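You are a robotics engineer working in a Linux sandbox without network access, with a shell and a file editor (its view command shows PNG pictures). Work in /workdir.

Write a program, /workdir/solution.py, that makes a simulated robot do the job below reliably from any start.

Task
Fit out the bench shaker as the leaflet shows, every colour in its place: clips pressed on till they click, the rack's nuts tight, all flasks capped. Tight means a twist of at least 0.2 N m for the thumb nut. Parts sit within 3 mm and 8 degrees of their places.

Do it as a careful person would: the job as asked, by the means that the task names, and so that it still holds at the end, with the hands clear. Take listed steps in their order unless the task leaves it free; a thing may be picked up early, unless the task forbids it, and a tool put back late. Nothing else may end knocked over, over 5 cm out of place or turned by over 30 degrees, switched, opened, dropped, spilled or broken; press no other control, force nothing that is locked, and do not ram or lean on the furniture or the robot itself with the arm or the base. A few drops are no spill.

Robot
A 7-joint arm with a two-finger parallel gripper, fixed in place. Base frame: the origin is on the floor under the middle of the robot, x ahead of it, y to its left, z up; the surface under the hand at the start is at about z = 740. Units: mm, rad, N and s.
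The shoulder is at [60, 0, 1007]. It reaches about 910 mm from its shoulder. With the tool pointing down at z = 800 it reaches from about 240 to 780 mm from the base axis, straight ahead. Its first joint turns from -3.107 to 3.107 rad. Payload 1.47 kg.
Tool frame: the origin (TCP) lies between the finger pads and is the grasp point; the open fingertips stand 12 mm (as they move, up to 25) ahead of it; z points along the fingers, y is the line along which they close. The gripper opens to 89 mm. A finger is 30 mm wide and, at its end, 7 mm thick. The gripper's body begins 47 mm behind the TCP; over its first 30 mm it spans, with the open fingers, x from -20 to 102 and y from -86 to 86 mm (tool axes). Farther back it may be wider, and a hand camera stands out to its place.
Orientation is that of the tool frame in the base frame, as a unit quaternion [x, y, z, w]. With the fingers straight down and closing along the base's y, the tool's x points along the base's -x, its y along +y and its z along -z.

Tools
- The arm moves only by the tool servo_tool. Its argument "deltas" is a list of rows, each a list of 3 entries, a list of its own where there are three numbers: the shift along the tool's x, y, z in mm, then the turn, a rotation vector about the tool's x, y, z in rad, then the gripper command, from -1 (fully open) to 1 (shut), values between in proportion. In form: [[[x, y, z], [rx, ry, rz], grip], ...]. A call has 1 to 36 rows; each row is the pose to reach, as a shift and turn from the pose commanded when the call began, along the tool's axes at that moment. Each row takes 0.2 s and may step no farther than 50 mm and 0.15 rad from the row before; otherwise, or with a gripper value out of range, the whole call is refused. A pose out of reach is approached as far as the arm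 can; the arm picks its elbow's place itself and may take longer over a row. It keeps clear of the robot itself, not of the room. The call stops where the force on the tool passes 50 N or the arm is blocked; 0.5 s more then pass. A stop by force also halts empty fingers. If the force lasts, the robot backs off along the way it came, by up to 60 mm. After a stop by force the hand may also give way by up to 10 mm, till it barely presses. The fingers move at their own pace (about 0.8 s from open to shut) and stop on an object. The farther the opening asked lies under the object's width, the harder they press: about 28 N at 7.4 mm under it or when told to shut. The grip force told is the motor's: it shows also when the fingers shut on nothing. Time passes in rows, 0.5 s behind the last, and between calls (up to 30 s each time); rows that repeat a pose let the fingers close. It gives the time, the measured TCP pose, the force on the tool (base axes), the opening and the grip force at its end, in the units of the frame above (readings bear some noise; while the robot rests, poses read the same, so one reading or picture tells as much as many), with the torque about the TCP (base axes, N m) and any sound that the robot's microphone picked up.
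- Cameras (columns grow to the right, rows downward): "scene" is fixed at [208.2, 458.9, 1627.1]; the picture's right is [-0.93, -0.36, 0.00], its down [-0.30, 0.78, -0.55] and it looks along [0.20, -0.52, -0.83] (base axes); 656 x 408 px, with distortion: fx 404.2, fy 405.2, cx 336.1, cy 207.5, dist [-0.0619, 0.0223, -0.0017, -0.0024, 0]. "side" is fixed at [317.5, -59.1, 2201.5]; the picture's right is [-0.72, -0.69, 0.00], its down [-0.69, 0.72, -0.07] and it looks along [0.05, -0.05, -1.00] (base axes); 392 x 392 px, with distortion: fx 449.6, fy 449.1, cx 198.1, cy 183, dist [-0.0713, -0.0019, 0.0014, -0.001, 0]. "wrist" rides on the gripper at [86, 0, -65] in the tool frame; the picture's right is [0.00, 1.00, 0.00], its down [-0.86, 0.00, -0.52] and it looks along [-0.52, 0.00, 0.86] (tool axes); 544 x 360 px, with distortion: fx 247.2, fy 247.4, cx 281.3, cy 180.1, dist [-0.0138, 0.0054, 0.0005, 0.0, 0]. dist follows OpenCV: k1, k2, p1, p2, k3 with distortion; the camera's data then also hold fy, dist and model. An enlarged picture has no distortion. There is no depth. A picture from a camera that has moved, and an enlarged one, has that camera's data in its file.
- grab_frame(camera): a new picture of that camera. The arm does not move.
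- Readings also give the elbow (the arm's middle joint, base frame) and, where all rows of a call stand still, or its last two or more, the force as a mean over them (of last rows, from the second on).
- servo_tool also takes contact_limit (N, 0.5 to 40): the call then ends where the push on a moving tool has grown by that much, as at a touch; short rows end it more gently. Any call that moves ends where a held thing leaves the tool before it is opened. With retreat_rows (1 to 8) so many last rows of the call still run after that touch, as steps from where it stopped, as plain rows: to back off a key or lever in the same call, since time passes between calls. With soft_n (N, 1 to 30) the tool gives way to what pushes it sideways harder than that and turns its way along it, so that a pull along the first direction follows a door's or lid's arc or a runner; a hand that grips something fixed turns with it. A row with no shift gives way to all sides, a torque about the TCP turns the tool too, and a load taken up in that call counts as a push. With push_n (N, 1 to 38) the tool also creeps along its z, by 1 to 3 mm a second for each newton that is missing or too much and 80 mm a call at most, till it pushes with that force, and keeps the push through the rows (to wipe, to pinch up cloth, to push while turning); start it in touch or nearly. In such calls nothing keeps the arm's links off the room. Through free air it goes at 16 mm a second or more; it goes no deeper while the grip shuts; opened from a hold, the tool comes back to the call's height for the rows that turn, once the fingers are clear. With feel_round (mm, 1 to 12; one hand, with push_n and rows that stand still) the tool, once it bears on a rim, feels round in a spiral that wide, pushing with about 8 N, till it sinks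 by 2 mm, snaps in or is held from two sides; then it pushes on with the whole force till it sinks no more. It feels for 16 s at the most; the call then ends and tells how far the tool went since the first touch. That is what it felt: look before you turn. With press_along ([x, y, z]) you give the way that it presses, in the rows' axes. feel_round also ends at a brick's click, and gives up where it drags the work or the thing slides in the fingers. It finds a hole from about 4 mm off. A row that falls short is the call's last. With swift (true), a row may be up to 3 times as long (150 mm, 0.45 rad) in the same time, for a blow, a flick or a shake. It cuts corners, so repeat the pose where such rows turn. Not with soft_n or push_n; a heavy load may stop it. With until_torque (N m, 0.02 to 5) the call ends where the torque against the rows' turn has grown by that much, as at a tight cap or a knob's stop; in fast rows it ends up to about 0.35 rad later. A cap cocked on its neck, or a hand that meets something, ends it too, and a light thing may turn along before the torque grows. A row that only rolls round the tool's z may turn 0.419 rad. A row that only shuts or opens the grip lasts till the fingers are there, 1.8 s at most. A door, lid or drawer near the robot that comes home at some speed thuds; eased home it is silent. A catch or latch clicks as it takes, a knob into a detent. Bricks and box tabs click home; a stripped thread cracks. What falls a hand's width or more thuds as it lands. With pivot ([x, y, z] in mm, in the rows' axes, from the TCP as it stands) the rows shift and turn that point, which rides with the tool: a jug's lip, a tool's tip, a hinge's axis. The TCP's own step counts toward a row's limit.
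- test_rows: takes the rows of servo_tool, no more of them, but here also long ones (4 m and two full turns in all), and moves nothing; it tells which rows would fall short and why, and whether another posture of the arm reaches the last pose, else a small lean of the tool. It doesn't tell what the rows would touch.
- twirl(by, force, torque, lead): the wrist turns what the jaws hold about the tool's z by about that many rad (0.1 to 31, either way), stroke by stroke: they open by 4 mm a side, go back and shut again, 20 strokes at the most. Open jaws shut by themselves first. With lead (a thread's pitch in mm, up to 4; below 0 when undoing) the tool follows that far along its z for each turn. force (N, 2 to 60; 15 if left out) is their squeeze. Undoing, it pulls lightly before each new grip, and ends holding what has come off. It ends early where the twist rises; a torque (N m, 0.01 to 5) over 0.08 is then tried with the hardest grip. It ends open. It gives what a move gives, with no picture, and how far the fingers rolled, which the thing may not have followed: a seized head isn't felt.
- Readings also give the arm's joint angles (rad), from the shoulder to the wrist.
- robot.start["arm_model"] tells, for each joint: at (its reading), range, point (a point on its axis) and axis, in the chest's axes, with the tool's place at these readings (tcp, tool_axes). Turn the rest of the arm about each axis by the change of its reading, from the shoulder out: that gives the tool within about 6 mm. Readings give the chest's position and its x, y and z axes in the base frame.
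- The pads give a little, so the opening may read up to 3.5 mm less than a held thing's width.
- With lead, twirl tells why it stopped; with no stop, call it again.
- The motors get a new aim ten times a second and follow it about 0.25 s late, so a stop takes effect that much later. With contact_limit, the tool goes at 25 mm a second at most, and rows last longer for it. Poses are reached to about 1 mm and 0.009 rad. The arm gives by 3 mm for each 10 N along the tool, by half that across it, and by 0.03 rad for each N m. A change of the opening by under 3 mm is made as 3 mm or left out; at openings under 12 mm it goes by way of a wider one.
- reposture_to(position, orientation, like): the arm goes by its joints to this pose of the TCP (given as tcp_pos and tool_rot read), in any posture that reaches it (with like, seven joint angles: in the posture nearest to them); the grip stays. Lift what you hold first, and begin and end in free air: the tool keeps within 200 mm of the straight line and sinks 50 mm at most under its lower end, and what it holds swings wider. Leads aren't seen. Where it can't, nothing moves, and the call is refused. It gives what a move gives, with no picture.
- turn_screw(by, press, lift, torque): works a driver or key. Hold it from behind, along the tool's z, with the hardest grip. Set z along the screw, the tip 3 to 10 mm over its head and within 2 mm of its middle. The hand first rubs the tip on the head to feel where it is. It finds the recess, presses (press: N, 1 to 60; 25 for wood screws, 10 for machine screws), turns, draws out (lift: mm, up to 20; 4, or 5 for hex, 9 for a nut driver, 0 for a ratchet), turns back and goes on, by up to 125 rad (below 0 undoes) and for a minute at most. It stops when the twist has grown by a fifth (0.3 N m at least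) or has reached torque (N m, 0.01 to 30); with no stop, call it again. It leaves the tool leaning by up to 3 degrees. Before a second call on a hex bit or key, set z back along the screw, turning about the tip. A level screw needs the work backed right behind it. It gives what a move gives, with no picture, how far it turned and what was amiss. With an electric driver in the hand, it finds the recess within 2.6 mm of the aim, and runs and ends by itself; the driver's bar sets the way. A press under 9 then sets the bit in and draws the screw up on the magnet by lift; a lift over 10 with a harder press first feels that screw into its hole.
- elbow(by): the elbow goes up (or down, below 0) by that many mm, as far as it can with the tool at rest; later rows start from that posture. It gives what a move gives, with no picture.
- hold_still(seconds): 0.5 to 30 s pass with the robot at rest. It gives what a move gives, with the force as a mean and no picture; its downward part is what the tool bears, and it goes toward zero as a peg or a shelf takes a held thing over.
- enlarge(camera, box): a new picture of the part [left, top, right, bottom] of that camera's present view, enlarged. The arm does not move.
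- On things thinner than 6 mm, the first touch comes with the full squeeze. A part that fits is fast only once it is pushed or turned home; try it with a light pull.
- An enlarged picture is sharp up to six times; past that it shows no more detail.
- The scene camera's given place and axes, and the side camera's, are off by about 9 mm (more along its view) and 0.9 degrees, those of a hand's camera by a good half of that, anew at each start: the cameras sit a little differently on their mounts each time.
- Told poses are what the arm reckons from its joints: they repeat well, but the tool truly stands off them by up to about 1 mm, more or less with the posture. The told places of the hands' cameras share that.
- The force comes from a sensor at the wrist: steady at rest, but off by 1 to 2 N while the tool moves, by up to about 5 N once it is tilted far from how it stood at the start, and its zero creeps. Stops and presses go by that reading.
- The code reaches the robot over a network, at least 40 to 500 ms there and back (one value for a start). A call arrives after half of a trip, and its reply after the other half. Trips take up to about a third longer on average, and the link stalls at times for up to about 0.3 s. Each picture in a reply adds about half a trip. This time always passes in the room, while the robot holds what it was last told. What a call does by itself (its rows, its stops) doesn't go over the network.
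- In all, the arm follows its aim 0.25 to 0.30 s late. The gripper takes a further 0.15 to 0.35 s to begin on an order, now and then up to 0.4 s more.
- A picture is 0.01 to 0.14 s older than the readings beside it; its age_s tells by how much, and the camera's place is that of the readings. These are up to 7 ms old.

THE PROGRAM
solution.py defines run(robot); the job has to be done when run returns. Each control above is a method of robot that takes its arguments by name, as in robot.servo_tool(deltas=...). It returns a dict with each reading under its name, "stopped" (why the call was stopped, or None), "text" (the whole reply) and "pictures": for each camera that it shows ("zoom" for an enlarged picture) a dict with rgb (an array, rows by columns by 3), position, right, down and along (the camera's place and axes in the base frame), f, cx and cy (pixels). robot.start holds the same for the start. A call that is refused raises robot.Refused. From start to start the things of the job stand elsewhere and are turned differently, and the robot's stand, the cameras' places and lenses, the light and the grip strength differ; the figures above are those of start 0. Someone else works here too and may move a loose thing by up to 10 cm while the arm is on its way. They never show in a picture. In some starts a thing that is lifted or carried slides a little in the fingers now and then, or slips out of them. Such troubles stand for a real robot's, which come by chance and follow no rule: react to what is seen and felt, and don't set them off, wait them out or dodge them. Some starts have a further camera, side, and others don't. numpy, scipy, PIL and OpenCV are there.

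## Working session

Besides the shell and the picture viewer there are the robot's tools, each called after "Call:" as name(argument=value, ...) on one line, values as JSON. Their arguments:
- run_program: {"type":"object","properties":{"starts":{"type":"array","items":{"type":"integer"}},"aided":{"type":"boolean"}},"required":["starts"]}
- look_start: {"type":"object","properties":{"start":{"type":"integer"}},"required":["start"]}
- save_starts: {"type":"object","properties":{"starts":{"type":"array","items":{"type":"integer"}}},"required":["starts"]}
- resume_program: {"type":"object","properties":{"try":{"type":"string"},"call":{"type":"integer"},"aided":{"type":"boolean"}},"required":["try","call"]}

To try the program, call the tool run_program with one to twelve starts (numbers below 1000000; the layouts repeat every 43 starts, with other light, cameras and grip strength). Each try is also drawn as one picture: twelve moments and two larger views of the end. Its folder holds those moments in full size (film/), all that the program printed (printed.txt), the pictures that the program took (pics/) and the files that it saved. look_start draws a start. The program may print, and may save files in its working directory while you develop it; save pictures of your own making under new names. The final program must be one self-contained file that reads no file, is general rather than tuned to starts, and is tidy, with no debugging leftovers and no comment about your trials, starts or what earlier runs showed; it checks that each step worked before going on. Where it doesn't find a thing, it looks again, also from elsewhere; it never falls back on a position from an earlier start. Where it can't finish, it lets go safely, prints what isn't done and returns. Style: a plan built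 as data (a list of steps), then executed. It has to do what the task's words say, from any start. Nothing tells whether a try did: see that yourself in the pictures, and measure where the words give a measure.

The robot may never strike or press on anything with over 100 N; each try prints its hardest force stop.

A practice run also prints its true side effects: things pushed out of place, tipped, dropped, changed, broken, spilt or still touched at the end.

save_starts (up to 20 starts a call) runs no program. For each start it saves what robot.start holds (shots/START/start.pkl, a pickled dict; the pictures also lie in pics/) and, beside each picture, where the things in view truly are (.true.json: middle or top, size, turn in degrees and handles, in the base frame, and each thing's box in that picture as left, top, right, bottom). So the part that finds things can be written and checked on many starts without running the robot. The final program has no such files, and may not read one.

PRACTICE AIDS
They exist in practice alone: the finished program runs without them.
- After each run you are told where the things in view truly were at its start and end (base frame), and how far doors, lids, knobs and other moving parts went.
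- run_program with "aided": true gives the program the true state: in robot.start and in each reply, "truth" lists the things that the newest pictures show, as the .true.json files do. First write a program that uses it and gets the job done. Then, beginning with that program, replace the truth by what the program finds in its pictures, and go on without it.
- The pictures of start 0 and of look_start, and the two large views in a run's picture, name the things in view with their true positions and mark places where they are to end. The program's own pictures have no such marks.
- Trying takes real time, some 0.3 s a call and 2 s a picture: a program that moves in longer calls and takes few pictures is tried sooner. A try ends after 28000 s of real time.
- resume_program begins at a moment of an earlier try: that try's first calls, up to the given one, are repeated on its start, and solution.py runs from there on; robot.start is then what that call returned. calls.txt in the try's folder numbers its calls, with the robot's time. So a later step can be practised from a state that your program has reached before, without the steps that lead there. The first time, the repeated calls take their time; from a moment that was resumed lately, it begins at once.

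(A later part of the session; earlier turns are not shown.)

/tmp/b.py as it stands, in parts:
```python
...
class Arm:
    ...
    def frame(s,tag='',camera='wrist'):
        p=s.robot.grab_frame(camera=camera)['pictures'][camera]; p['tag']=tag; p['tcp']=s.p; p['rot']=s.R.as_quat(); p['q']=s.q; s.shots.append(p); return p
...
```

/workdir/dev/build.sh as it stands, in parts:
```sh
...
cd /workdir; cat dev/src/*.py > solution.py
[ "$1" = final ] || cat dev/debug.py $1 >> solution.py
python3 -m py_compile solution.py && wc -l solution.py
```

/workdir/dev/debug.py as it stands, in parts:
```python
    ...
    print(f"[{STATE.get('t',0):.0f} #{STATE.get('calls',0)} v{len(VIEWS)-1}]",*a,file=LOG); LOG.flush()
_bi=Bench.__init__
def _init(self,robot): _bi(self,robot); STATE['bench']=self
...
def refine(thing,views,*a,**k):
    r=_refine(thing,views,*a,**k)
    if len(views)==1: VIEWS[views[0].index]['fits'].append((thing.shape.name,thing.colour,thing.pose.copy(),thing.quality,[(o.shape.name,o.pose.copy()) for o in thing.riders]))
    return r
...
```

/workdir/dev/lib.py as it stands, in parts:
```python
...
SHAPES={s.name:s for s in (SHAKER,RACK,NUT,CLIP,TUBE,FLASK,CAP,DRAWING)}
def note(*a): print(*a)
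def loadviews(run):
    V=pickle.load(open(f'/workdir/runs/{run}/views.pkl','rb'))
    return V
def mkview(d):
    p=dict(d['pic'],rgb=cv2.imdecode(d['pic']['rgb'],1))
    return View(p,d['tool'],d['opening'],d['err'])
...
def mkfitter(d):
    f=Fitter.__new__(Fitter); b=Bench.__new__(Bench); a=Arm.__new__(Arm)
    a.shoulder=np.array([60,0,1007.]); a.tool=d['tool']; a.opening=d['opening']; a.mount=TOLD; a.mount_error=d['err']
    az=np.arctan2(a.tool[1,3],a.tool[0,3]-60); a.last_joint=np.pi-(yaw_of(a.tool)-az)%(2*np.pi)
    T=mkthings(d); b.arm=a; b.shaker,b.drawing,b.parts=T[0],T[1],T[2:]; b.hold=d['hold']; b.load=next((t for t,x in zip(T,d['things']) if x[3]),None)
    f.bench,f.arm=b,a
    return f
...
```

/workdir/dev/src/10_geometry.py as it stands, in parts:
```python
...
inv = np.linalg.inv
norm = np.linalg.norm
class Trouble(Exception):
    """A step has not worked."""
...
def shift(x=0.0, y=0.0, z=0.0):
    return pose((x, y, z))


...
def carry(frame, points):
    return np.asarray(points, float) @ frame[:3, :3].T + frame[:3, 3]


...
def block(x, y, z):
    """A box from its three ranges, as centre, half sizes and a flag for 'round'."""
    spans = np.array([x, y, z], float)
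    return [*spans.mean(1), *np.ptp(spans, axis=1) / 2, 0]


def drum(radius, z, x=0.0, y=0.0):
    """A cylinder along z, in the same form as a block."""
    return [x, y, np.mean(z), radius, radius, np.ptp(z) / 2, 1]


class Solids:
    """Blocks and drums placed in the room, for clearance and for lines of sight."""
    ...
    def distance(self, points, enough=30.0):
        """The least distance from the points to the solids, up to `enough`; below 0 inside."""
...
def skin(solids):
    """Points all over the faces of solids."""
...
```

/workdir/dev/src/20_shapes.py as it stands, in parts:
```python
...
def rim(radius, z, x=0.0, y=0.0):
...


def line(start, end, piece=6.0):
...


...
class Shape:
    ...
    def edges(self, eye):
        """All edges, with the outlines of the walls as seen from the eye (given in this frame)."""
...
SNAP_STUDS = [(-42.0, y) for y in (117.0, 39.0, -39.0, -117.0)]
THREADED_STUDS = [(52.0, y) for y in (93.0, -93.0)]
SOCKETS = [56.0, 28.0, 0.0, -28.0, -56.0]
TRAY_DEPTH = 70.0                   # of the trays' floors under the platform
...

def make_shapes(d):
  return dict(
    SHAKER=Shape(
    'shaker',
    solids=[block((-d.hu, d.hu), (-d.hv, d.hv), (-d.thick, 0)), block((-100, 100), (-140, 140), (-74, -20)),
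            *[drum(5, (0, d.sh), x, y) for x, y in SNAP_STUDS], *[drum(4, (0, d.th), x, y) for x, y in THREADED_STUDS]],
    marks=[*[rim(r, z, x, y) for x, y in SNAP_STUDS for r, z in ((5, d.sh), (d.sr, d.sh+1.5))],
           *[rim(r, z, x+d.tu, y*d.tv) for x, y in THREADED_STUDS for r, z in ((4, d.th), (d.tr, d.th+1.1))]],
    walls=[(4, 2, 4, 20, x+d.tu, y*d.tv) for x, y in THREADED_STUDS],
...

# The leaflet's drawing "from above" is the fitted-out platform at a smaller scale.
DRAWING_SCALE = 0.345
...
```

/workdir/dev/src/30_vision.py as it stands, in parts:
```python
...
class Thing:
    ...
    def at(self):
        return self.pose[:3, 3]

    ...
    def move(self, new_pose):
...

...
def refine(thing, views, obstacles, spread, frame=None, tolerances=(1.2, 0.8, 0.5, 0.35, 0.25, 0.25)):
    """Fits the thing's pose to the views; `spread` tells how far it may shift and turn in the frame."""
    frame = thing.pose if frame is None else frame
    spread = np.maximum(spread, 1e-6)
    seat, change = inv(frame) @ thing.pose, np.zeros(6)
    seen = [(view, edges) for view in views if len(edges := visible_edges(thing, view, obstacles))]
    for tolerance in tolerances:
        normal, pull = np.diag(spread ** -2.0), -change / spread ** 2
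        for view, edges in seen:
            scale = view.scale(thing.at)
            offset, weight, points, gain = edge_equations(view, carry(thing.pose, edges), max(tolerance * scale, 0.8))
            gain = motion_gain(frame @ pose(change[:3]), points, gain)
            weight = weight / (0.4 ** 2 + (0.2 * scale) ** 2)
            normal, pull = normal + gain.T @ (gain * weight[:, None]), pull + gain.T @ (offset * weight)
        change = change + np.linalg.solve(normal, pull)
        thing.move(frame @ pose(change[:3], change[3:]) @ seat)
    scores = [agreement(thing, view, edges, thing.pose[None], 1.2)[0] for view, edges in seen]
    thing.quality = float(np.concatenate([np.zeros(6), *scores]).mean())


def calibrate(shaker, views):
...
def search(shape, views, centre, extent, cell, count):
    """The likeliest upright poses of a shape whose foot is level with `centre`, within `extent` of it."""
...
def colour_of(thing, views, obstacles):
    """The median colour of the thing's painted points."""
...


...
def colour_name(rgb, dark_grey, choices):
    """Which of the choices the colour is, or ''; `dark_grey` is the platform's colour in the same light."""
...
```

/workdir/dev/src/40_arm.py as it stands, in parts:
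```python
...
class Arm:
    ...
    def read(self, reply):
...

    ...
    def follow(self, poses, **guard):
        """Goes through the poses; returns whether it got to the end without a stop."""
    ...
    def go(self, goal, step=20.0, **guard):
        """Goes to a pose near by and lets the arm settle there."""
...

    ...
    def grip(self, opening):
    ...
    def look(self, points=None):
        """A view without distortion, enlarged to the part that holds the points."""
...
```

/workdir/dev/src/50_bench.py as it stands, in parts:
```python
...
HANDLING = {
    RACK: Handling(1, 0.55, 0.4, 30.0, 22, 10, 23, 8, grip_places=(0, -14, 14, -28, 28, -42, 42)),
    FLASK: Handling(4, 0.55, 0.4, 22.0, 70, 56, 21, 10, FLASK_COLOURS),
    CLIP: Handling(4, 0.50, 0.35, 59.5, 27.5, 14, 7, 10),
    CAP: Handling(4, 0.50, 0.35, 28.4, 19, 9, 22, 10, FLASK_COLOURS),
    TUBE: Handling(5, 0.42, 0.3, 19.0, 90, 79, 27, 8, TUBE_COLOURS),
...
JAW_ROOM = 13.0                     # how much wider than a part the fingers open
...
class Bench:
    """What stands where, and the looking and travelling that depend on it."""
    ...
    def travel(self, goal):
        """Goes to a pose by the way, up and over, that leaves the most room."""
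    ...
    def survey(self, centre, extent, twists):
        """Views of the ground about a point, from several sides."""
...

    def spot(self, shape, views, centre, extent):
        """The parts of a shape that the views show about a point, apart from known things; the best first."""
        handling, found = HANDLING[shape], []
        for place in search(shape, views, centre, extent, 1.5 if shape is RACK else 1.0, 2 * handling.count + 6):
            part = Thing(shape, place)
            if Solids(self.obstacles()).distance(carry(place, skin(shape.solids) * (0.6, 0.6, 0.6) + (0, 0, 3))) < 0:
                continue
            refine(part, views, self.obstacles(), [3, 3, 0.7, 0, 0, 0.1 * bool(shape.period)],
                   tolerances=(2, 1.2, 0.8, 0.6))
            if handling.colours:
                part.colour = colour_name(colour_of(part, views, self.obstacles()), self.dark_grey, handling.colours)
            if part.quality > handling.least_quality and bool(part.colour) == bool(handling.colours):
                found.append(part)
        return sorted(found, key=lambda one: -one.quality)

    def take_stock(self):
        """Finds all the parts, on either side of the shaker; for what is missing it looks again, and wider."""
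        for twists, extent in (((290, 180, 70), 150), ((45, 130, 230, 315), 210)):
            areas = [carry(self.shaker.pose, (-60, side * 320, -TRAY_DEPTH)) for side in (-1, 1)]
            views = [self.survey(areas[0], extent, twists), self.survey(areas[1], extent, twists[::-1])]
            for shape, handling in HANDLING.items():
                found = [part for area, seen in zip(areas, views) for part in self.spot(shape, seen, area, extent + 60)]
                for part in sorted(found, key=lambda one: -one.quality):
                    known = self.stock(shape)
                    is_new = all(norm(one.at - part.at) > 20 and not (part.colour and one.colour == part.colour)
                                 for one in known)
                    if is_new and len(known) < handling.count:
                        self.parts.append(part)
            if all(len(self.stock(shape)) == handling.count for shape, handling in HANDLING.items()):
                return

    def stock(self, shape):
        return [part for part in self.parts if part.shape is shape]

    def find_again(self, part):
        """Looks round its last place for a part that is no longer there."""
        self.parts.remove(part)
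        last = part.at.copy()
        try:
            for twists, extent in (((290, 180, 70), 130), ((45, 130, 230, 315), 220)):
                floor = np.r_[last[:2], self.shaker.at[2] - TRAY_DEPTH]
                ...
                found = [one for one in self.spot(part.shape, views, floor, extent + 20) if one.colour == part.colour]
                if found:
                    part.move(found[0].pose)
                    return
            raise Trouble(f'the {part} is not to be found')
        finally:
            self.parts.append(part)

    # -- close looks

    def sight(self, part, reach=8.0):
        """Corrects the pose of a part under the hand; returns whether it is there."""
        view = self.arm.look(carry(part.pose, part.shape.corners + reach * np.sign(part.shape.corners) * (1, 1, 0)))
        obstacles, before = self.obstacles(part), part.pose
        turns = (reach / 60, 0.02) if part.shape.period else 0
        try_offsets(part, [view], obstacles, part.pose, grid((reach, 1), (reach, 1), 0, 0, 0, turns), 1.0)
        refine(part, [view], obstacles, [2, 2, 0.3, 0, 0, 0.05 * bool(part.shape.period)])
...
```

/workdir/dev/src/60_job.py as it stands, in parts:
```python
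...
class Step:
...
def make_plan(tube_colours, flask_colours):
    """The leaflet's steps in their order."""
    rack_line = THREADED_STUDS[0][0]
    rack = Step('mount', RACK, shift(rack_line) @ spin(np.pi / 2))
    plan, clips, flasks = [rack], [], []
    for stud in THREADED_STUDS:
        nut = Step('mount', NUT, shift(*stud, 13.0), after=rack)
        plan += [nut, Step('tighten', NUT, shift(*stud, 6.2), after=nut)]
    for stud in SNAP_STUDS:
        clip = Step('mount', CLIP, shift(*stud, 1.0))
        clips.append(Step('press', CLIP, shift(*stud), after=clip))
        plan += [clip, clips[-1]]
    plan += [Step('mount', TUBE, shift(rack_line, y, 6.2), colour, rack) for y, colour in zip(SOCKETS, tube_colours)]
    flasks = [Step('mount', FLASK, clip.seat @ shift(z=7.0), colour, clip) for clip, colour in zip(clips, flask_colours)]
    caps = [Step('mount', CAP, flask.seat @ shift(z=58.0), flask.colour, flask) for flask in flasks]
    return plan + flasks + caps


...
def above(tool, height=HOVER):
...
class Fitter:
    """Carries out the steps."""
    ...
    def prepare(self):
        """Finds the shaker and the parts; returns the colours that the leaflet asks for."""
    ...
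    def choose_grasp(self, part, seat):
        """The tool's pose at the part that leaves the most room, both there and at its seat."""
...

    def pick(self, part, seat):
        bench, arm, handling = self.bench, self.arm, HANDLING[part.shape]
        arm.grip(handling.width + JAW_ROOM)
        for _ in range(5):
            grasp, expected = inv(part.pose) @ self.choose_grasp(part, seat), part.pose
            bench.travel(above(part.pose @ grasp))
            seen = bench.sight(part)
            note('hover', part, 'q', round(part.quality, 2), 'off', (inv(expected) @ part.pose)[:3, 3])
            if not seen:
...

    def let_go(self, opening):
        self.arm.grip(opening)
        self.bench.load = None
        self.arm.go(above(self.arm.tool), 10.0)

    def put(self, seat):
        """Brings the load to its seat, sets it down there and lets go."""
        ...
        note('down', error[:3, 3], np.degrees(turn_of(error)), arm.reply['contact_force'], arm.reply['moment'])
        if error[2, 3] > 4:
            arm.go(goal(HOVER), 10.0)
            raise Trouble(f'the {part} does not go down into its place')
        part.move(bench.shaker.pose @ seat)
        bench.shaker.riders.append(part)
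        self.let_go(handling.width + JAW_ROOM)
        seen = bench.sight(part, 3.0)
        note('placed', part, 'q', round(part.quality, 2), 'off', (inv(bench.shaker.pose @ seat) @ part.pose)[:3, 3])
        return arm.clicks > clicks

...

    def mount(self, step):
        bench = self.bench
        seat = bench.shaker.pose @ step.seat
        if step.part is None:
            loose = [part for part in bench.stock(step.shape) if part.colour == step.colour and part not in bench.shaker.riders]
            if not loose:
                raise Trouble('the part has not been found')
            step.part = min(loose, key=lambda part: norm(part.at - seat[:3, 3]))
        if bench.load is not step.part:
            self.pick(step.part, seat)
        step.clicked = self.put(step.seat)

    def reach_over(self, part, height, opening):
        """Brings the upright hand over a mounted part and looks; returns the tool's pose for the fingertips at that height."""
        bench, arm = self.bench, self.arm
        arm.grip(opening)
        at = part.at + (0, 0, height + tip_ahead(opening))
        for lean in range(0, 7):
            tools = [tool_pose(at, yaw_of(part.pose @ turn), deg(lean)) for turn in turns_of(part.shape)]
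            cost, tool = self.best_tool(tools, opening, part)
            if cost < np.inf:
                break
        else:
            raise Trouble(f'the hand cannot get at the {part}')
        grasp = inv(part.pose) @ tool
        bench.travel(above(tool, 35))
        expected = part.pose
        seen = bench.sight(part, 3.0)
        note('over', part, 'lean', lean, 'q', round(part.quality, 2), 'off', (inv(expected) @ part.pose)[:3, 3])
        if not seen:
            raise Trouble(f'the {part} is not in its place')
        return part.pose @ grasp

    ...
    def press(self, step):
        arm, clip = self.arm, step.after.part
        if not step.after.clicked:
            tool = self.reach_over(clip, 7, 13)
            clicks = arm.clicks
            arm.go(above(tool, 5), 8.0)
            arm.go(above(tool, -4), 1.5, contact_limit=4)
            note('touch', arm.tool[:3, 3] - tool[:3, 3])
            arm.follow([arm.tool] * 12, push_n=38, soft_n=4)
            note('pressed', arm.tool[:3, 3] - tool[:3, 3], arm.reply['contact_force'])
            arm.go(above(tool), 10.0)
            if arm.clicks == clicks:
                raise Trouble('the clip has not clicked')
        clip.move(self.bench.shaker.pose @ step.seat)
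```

View /tmp/a.png

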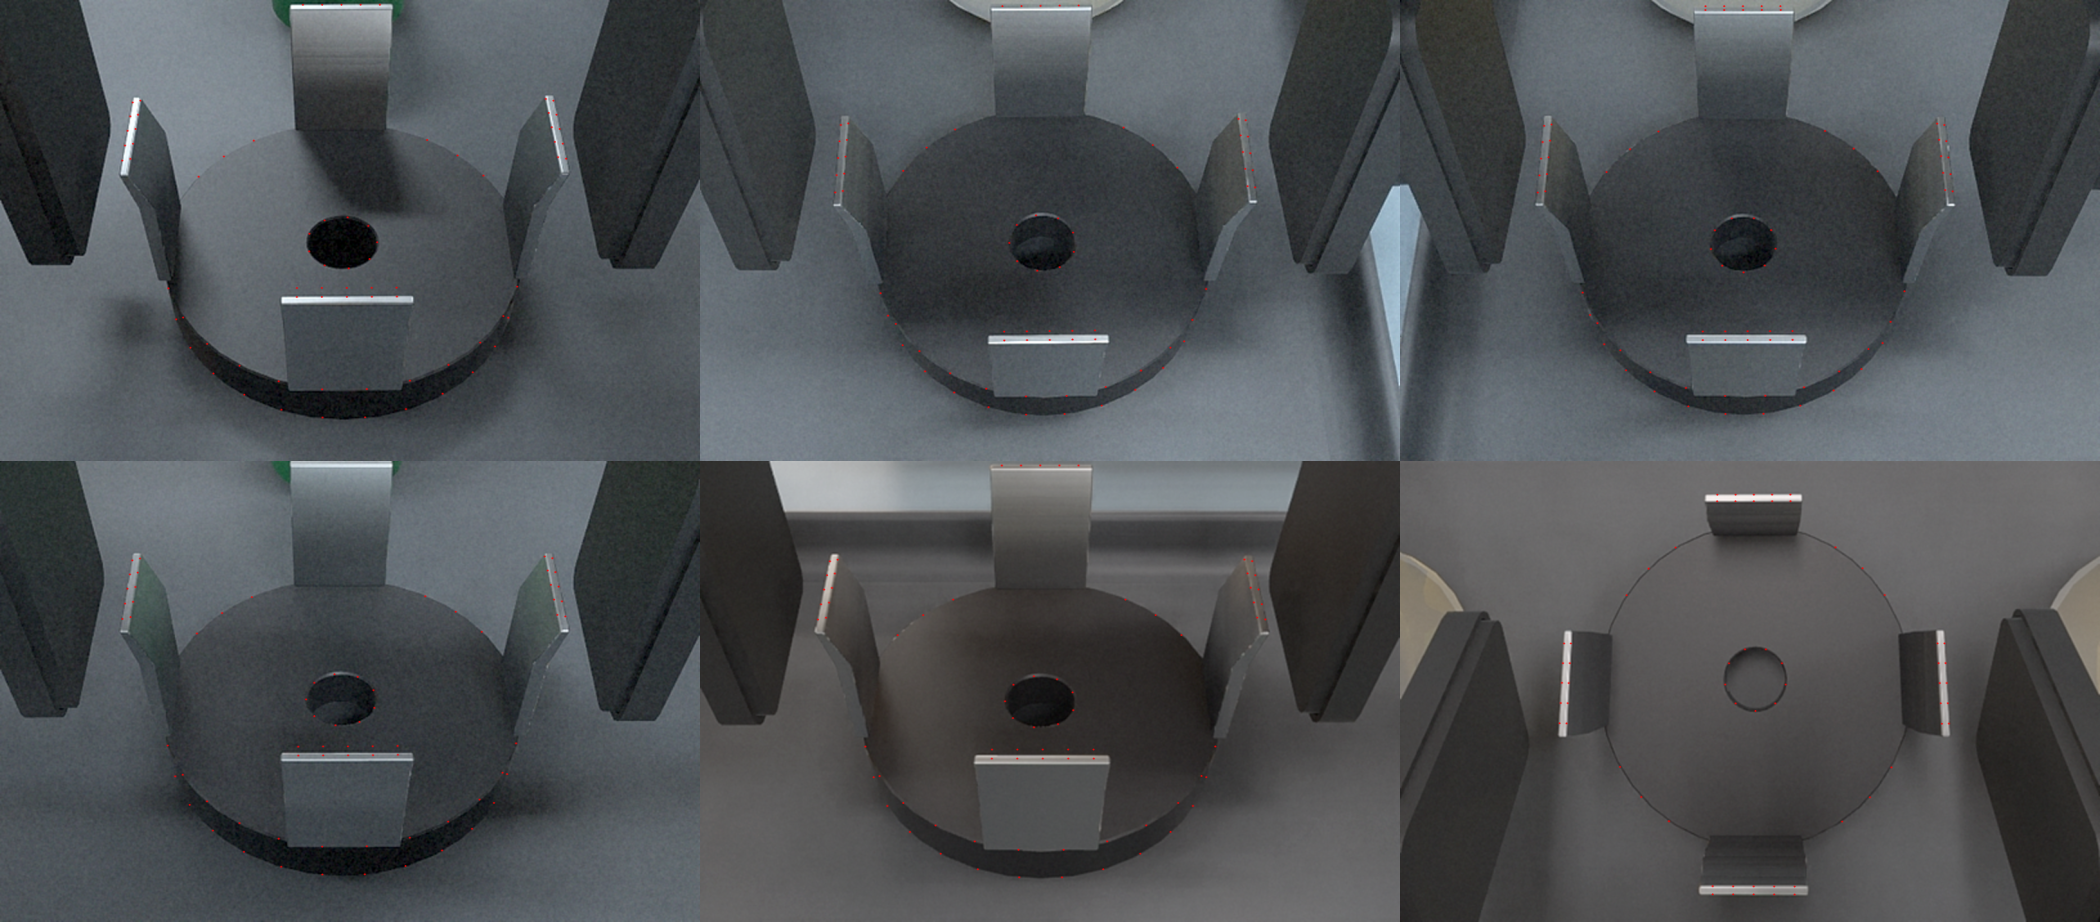

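```bash
cd /workdir; cp dev/src/20_shapes.py dev/old_shapes.py; python3 - <<'E'
p='dev/src/20_shapes.py'; s=open(p).read()
a=s.index('def make_shapes(d):'); b=s.index("# The leaflet's drawing")
s=s[:a].rstrip('\n')+'''

SHAKER = Shape(
    'shaker',
    solids=[block((-85, 85), (-156, 156), (-3.4, 0)), block((-100, 100), (-140, 140), (-74, -20)),
            *[drum(5, (0, 5.8), x, y) for x, y in SNAP_STUDS], *[drum(4, (0, 21.7), x, y) for x, y in THREADED_STUDS]],
    marks=[*[rim(r, z, x, y) for x, y in SNAP_STUDS for r, z in ((5, 5.8), (3.5, 7.3))],
           *[rim(r, z, x, y) for x, y in THREADED_STUDS for r, z in ((4, 21.7), (3, 22.8))]],
    walls=[(4, 2, 4, 20, x, y) for x, y in THREADED_STUDS],
    plates=[(85, 156, -3.4, 0)],
    paint=rim(30, 0)[:, 0], period=2 * np.pi)
RACK = Shape(
    'rack',
    solids=[block((-105.8, 105.8), (-16.9, 16.9), (0, 6.2)), block((-69, 69), (-15, 15), (0, 30)),
            *[drum(13.4, (0, 33), x) for x in SOCKETS]],
    marks=[*[rim(4.8, 6.2, x) for x in (-93, 93)], *[rim(r, 33, x) for x in SOCKETS for r in (13.4, 9.6)]],
    plates=[(105.8, 16.9, 0, 6.2)], period=np.pi)
NUT = Shape(
    'nut',
    solids=[drum(12.85, (29.3, 41.85)), drum(11.6, (30, 43)), drum(8, (0, 28))],
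    marks=[rim(11.6, 43), rim(12.85, 41.85), rim(12.85, 29.3), rim(8, 0.3)],
    walls=[(12.85, 29, 12.85, 41, 0, 0), (8, 2, 8, 26, 0, 0)])
CLIP = Shape(
    'clip',
    solids=[drum(28.6, (0, 7.5)), *[block((side * 26.4, side * 27.6), (-8, 8), (0, 25)) for side in (-1, 1)],
            *[block((-8, 8), (side * 26.4, side * 27.6), (0, 25)) for side in (-1, 1)]],
    marks=[rim(28.6, 7.5), rim(5.6, 7.5), rim(28.6, 0),
           *[carry(quarter, line((r, -7.5, z), (r, 7.5, z), 3.0))
             for quarter in QUARTERS for r, z in ((28.95, 28.7), (30.1, 28.3))]],
    period=np.pi / 2)
TUBE = Shape(
    'tube',
    solids=[drum(9.5, (79, 98.7)), drum(8.3, (80, 100)), drum(7.9, (0, 80))],
    marks=[rim(8.3, 100), rim(9.5, 98.7), rim(9.5, 79)],
    walls=[(9.5, 77, 9.5, 98, 0, 0), (7.9, 36, 7.9, 74, 0, 0)],
    paint=np.concatenate([rim(9.5, z)[:, 0] for z in (82, 88, 94)]))
FLASK = Shape(
    'flask',
    solids=[drum(25.5, (0, 6.5)), drum(22, (0, 17)), drum(19.65, (0, 27.2)), drum(14.5, (0, 42.9)), drum(9.53, (0, 80))],
    marks=[rim(9.53, 80), rim(9.53, 63.2), rim(14.5, 42.9), rim(19.65, 27.2), rim(25.5, 6.5)],
    walls=[(19.65, 27.2, 14.5, 42.9, 0, 0), (9.53, 68, 9.53, 79, 0, 0)],
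    paint=rim(17.4, 35)[:, 0])
CAP = Shape(
    'cap',
    solids=[drum(14.2, (0, 23.4)), drum(12.72, (0, 25))],
    marks=[rim(12.72, 25), rim(14.2, 23.4), rim(14.2, 0)],
    walls=[(14.2, 1, 14.2, 23, 0, 0)],
    paint=np.concatenate([rim(14.5, z)[:, 0] for z in (10, 18)] + [rim(8, 25)[:, 0]]))

'''+s[b:]
open(p,'w').write(s)

p='dev/src/30_vision.py'; s=open(p).read()
s=s.replace('''    """Fits the thing's pose to the views; `spread` tells how far it may shift and turn in the frame."""
''','''    """Fits the thing's pose to the views; `spread` tells how far it may shift and turn in the frame.

    Returns the number of edge pieces that the fit rests on.
    """
''')
s=s.replace('''    thing.quality = float(np.concatenate([np.zeros(6), *scores]).mean())
''','''    thing.quality = float(np.concatenate([np.zeros(6), *scores]).mean())
    return sum(map(len, scores))
''')
open(p,'w').write(s)

p='dev/src/50_bench.py'; s=open(p).read()
a=s.index('    def spot(self'); b=s.index('    # -- close looks')
s=s[:a]+'''    def spot(self, shape, views, centre, extent):
        """The parts of a shape that the views show about a point, apart from known things."""
        handling, obstacles, found = HANDLING[shape], self.obstacles(), []
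        core = skin(shape.solids) * 0.6 + (0, 0, 3)
        ample = 0.25 * len(views) * len(shape.edges(np.array([0, 300, 300.0])))
        for place in search(shape, views, centre, extent, 1.5 if shape is RACK else 1.0, 2 * handling.count + 8):
            if Solids(obstacles).distance(carry(place, core)) < 0:
                continue
            part = Thing(shape, place)
            support = refine(part, views, obstacles, [3, 3, 1.5, 0, 0, 0.1 * bool(shape.period)],
                             tolerances=(2, 1.2, 0.8, 0.6))
            part.quality *= min(support / ample, 1)
            if handling.colours:
                part.colour = colour_name(colour_of(part, views, obstacles), self.dark_grey, handling.colours)
            if part.quality > handling.least_quality and bool(part.colour) == bool(handling.colours):
                found.append(part)
        return found

    def gather(self, centres, extent, twists):
        """Surveys the ground about the points and takes the missing parts that show there into stock."""
        views = [self.survey(centre, extent, twists[::(-1) ** k]) for k, centre in enumerate(centres)]
        for shape in self.missing():
            found = [part for centre, seen in zip(centres, views) for part in self.spot(shape, seen, centre, extent + 60)]
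            note('spot', [(str(p), round(p.quality, 2), p.at.round().tolist()) for p in sorted(found, key=lambda one: -one.quality)])
            for part in sorted(found, key=lambda one: -one.quality):
                known = self.stock(shape)
                is_new = all(norm(one.at - part.at) > 20 and not (part.colour and one.colour == part.colour)
                             for one in known)
                if is_new and len(known) < HANDLING[shape].count:
                    self.parts.append(part)

    def take_stock(self, last_seen=None):
        """Looks for the missing parts where one was last seen, then on either side of the shaker, then wider."""
        sides = [carry(self.shaker.pose, (-60, side * 320, -TRAY_DEPTH)) for side in (-1, 1)]
        rounds = [(sides, 150, (290, 180, 70)), (sides, 210, (45, 130, 230, 315))]
        if last_seen is not None:
            rounds.insert(0, ([np.r_[last_seen[:2], sides[0][2]]], 130, (290, 180, 70)))
        for centres, extent, twists in rounds:
            if self.missing():
                self.gather(centres, extent, twists)

    def stock(self, shape):
        return [part for part in self.parts if part.shape is shape]

    def missing(self):
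        return [shape for shape, handling in HANDLING.items() if len(self.stock(shape)) < handling.count]

    def lose(self, part):
        """Takes a part that is not where it was out of stock, and looks for it."""
        self.parts.remove(part)
        self.take_stock(part.at)

'''+s[b:]
s=s.replace("59.5, 27.5, 14, 7, 10)","59.7, 28, 14, 7, 10)")
open(p,'w').write(s)

p='dev/src/60_job.py'; s=open(p).read()
s=s.replace("clip = Step('mount', CLIP, shift(*stud, 1.0))","clip = Step('mount', CLIP, shift(*stud, 2.0))")
s=s.replace("shift(rack_line, y, 6.2), colour, rack)","shift(rack_line, y, 5.5), colour, rack)")
s=s.replace("clip.seat @ shift(z=7.0)","clip.seat @ shift(z=8.0)").replace("flask.seat @ shift(z=58.0)","flask.seat @ shift(z=58.5)")
a=s.index('    def pick(self'); b=s.index('    def let_go(')
s=s[:a]+'''    def loose_part(self, step):
        """The part for a step: of the right kind and colour, not mounted yet, and the nearest to its seat."""
        bench = self.bench
        loose = [part for part in bench.stock(step.shape)
                 if part.colour == step.colour and part not in bench.shaker.riders]
        if not loose:
            raise Trouble('it has not been found')
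        return min(loose, key=lambda part: norm(part.at - carry(bench.shaker.pose, step.seat[:3, 3])))

    def approach(self, part, grasp):
        """Sets the open fingers round the part; returns False if it is not where it was thought to be."""
        bench, arm, expected = self.bench, self.arm, part.pose
        bench.travel(above(part.pose @ grasp))
        seen = bench.sight(part)
        note('hover', part, 'q', round(part.quality, 2), 'off', (inv(expected) @ part.pose)[:3, 3], truth_off(part))
        if not seen:
            bench.lose(part)
        if not seen or norm(part.at - expected[:3, 3]) > 4:
            return False
        expected = part.pose
        arm.go(above(expected @ grasp))
        arrived = arm.go(expected @ grasp, 4.5, contact_limit=5)
        seen = bench.sight(part, 4.0)
        note('low', part, 'q', round(part.quality, 2), 'off', (inv(expected) @ part.pose)[:3, 3], 'tool off', (inv(part.pose @ grasp) @ arm.tool)[:3, 3])
        if arrived and seen and norm(part.at - expected[:3, 3]) < 3:
            return True
        arm.go(above(expected @ grasp))
        return False

    def pick(self, step):
        bench, arm, handling = self.bench, self.arm, HANDLING[step.shape]
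        arm.grip(handling.width + JAW_ROOM)
        for _ in range(5):
            part = self.loose_part(step)
            if self.approach(part, inv(part.pose) @ self.choose_grasp(part, bench.shaker.pose @ step.seat)):
                break
        else:
            raise Trouble('the fingers cannot be set round it')
        arm.grip(0)
        note('grip', arm.opening, arm.reply['finger_force'], arm.reply['contact_force'])
        if abs(arm.opening - handling.width) > 4.5:
            self.let_go(handling.width + JAW_ROOM)
            raise Trouble('the fingers have not got it as they should')
        hold = inv(arm.tool) @ part.pose
        pinch = carry(hold, (0, 0, handling.grip_height))
        bench.load, bench.hold = part, shift(y=-pinch[1]) @ hold
        if not arm.go(above(arm.tool), 10.0):
            raise Trouble('it has not come up with the hand')

'''+s[b:]
a=s.index('    def mount(self'); b=s.index('    def reach_over(')
s=s[:a]+'''    def mount(self, step):
        if self.bench.load is None:
            self.pick(step)
        step.part = self.bench.load
        step.clicked = self.put(step.seat)

    def recover(self):
        """After a trouble: notices a lost load, gets the hand clear and looks for what is missing."""
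        bench, arm, part = self.bench, self.arm, self.bench.load
        arm.follow([arm.tool] * 3)
        if part and arm.opening < HANDLING[part.shape].width - 5:
            part.move(arm.tool @ bench.hold)
            note('LOST', part, part.at)
            bench.load = None
            arm.look()
            note(truth_of(part))
            arm.go(above(arm.tool, 30))
            arm.grip(HANDLING[part.shape].width + JAW_ROOM)
            bench.lose(part)
        elif part is None:
            bench.take_stock()

'''+s[b:]
s=s.replace("""            arm.go(above(tool), 10.0)
            if arm.clicks""","""            arm.follow([arm.tool] * 10, push_n=1, soft_n=2)
            arm.go(above(arm.tool), 10.0)
            note('risen', arm.tool[:3, 3] - tool[:3, 3], arm.reply['contact_force'])
            if arm.clicks""")
s=s.replace("self.reach_over(clip, 7, 13)","self.reach_over(clip, 7.5, 13)")
s=s.replace("""(inv(bench.shaker.pose @ seat) @ part.pose)[:3, 3])
        return""","""(inv(bench.shaker.pose @ seat) @ part.pose)[:3, 3], truth_off(part))
        return""")
open(p,'w').write(s)

p='dev/debug.py'; s=open(p).read()
s=s.replace("_bi=Bench.__init__","""def truth_of(part):
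    return [t for t in (VIEWS[-1]['truth'] or []) if part.shape.name in t['name'] and part.colour in t['name']]
def truth_off(part):
    T=truth_of(part)
    if not T: return ''
    t=min(T,key=lambda t:norm(np.array(t['centre'])-part.at))
    return f"true-est {(np.r_[t['centre'][:2],t['foot_top_z'][0]]-part.at).round(1).tolist()} tilt {t['tilt']}"
_bi=Bench.__init__""")
open(p,'w').write(s)
p='dev/lib.py'; s=open(p).read()
s=s.replace("def note(*a): print(*a)","def note(*a): print(*a)\ndef truth_off(p): return ''\ndef truth_of(p): return ''")
open(p,'w').write(s)
E
cat > dev/src/90_run.py <<'E'

def run(robot):
    fitter = Fitter(robot)
    plan = make_plan(*fitter.prepare())
    for step in plan:
        if step.after and not step.after.done:
            continue
        for _ in range(3):
            note('=====', step)
            try:
                getattr(fitter, step.action)(step)
                step.done = True
                break
            except Trouble as trouble:
                note('TROUBLE', trouble)
                print(f'{step}: {trouble}')
                fitter.recover()
        if fitter.bench.load:
            break
    print('not done:', [str(step) for step in plan if not step.done])
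E
dev/build.sh; cat > /tmp/d4.py <<'E'
exec(open('/workdir/dev/lib.py').read())
for run in ('012_start26','012_start0'):
    V=loadviews(run); first=next(i for i,v in enumerate(V) if v['by']=='sight/pick'); f=mkfitter(V[first]); b=f.bench; b.parts=[]
    cal=[mkview(dict(v,err=V[first]['err'])) for v in V if v['by'].startswith('calib')]; b.dark_grey=colour_of(b.shaker,cal,[])
    sv=[mkview(v) for v in V if v['by'].startswith('survey')]; it=iter([sv[:3],sv[3:]]); b.survey=lambda *a: next(it)
    t=time.time(); b.take_stock(); print(len(b.parts),time.time()-t)
E
python3 /tmp/d4.py
```

```text
1300 solution.py
spot [('rack', 0.79, [293.0, 557.0, 744.0]), ('rack', 0.58, [312.0, 577.0, 745.0]), ('rack', 0.57, [273.0, 537.0, 745.0])]
spot [('green flask', 0.8, [808.0, 190.0, 744.0]), ('blue flask', 0.79, [769.0, -69.0, 744.0]), ('yellow flask', 0.79, [659.0, 41.0, 744.0]), ('red flask', 0.78, [918.0, 79.0, 745.0])]
spot [('clip', 0.7, [734.0, 115.0, 745.0]), ('clip', 0.7, [714.0, -14.0, 745.0]), ('clip', 0.68, [863.0, 135.0, 745.0]), ('clip', 0.67, [844.0, 5.0, 745.0])]
spot [('green cap', 0.82, [789.0, 60.0, 745.0]), ('yellow cap', 0.82, [393.0, 454.0, 745.0]), ('red cap', 0.81, [312.0, 373.0, 745.0]), ('blue cap', 0.79, [353.0, 413.0, 745.0])]
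spot [('pink tube', 0.63, [343.0, 506.0, 745.0]), ('orange tube', 0.62, [264.0, 427.0, 745.0]), ('white tube', 0.59, [383.0, 546.0, 745.0]), ('purple tube', 0.59, [423.0, 585.0, 745.0]), ('black tube', 0.58, [304.0, 466.0, 745.0])]
spot [('nut', 0.58, [478.0, 539.0, 745.0]), ('nut', 0.56, [438.0, 499.0, 744.0])]
20 10.871922254562378
spot [('rack', 0.76, [500.0, 287.0, 743.0]), ('rack', 0.57, [528.0, 287.0, 743.0]), ('rack', 0.56, [472.0, 287.0, 743.0])]
spot [('yellow flask', 0.8, [383.0, -342.0, 743.0]), ('red flask', 0.79, [592.0, -500.0, 743.0]), ('green flask', 0.78, [593.0, -344.0, 742.0]), ('blue flask', 0.78, [382.0, -498.0, 743.0])]
spot [('clip', 0.65, [593.0, -422.0, 743.0]), ('clip', 0.61, [487.0, -499.0, 743.0]), ('clip', 0.6, [488.0, -342.0, 743.0]), ('clip', 0.59, [383.0, -419.0, 743.0])]
spot [('yellow cap', 0.81, [497.0, 143.0, 744.0]), ('red cap', 0.8, [383.0, 143.0, 744.0]), ('blue cap', 0.79, [440.0, 143.0, 744.0]), ('green cap', 0.78, [487.0, -421.0, 743.0])]
spot [('pink tube', 0.62, [500.0, 215.0, 744.0]), ('purple tube', 0.61, [612.0, 214.0, 744.0]), ('black tube', 0.61, [444.0, 215.0, 744.0]), ('orange tube', 0.6, [388.0, 215.0, 744.0]), ('white tube', 0.58, [556.0, 215.0, 744.0])]
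spot [('nut', 0.6, [618.0, 142.0, 743.0]), ('nut', 0.55, [562.0, 143.0, 743.0])]
20 10.442513465881348
```

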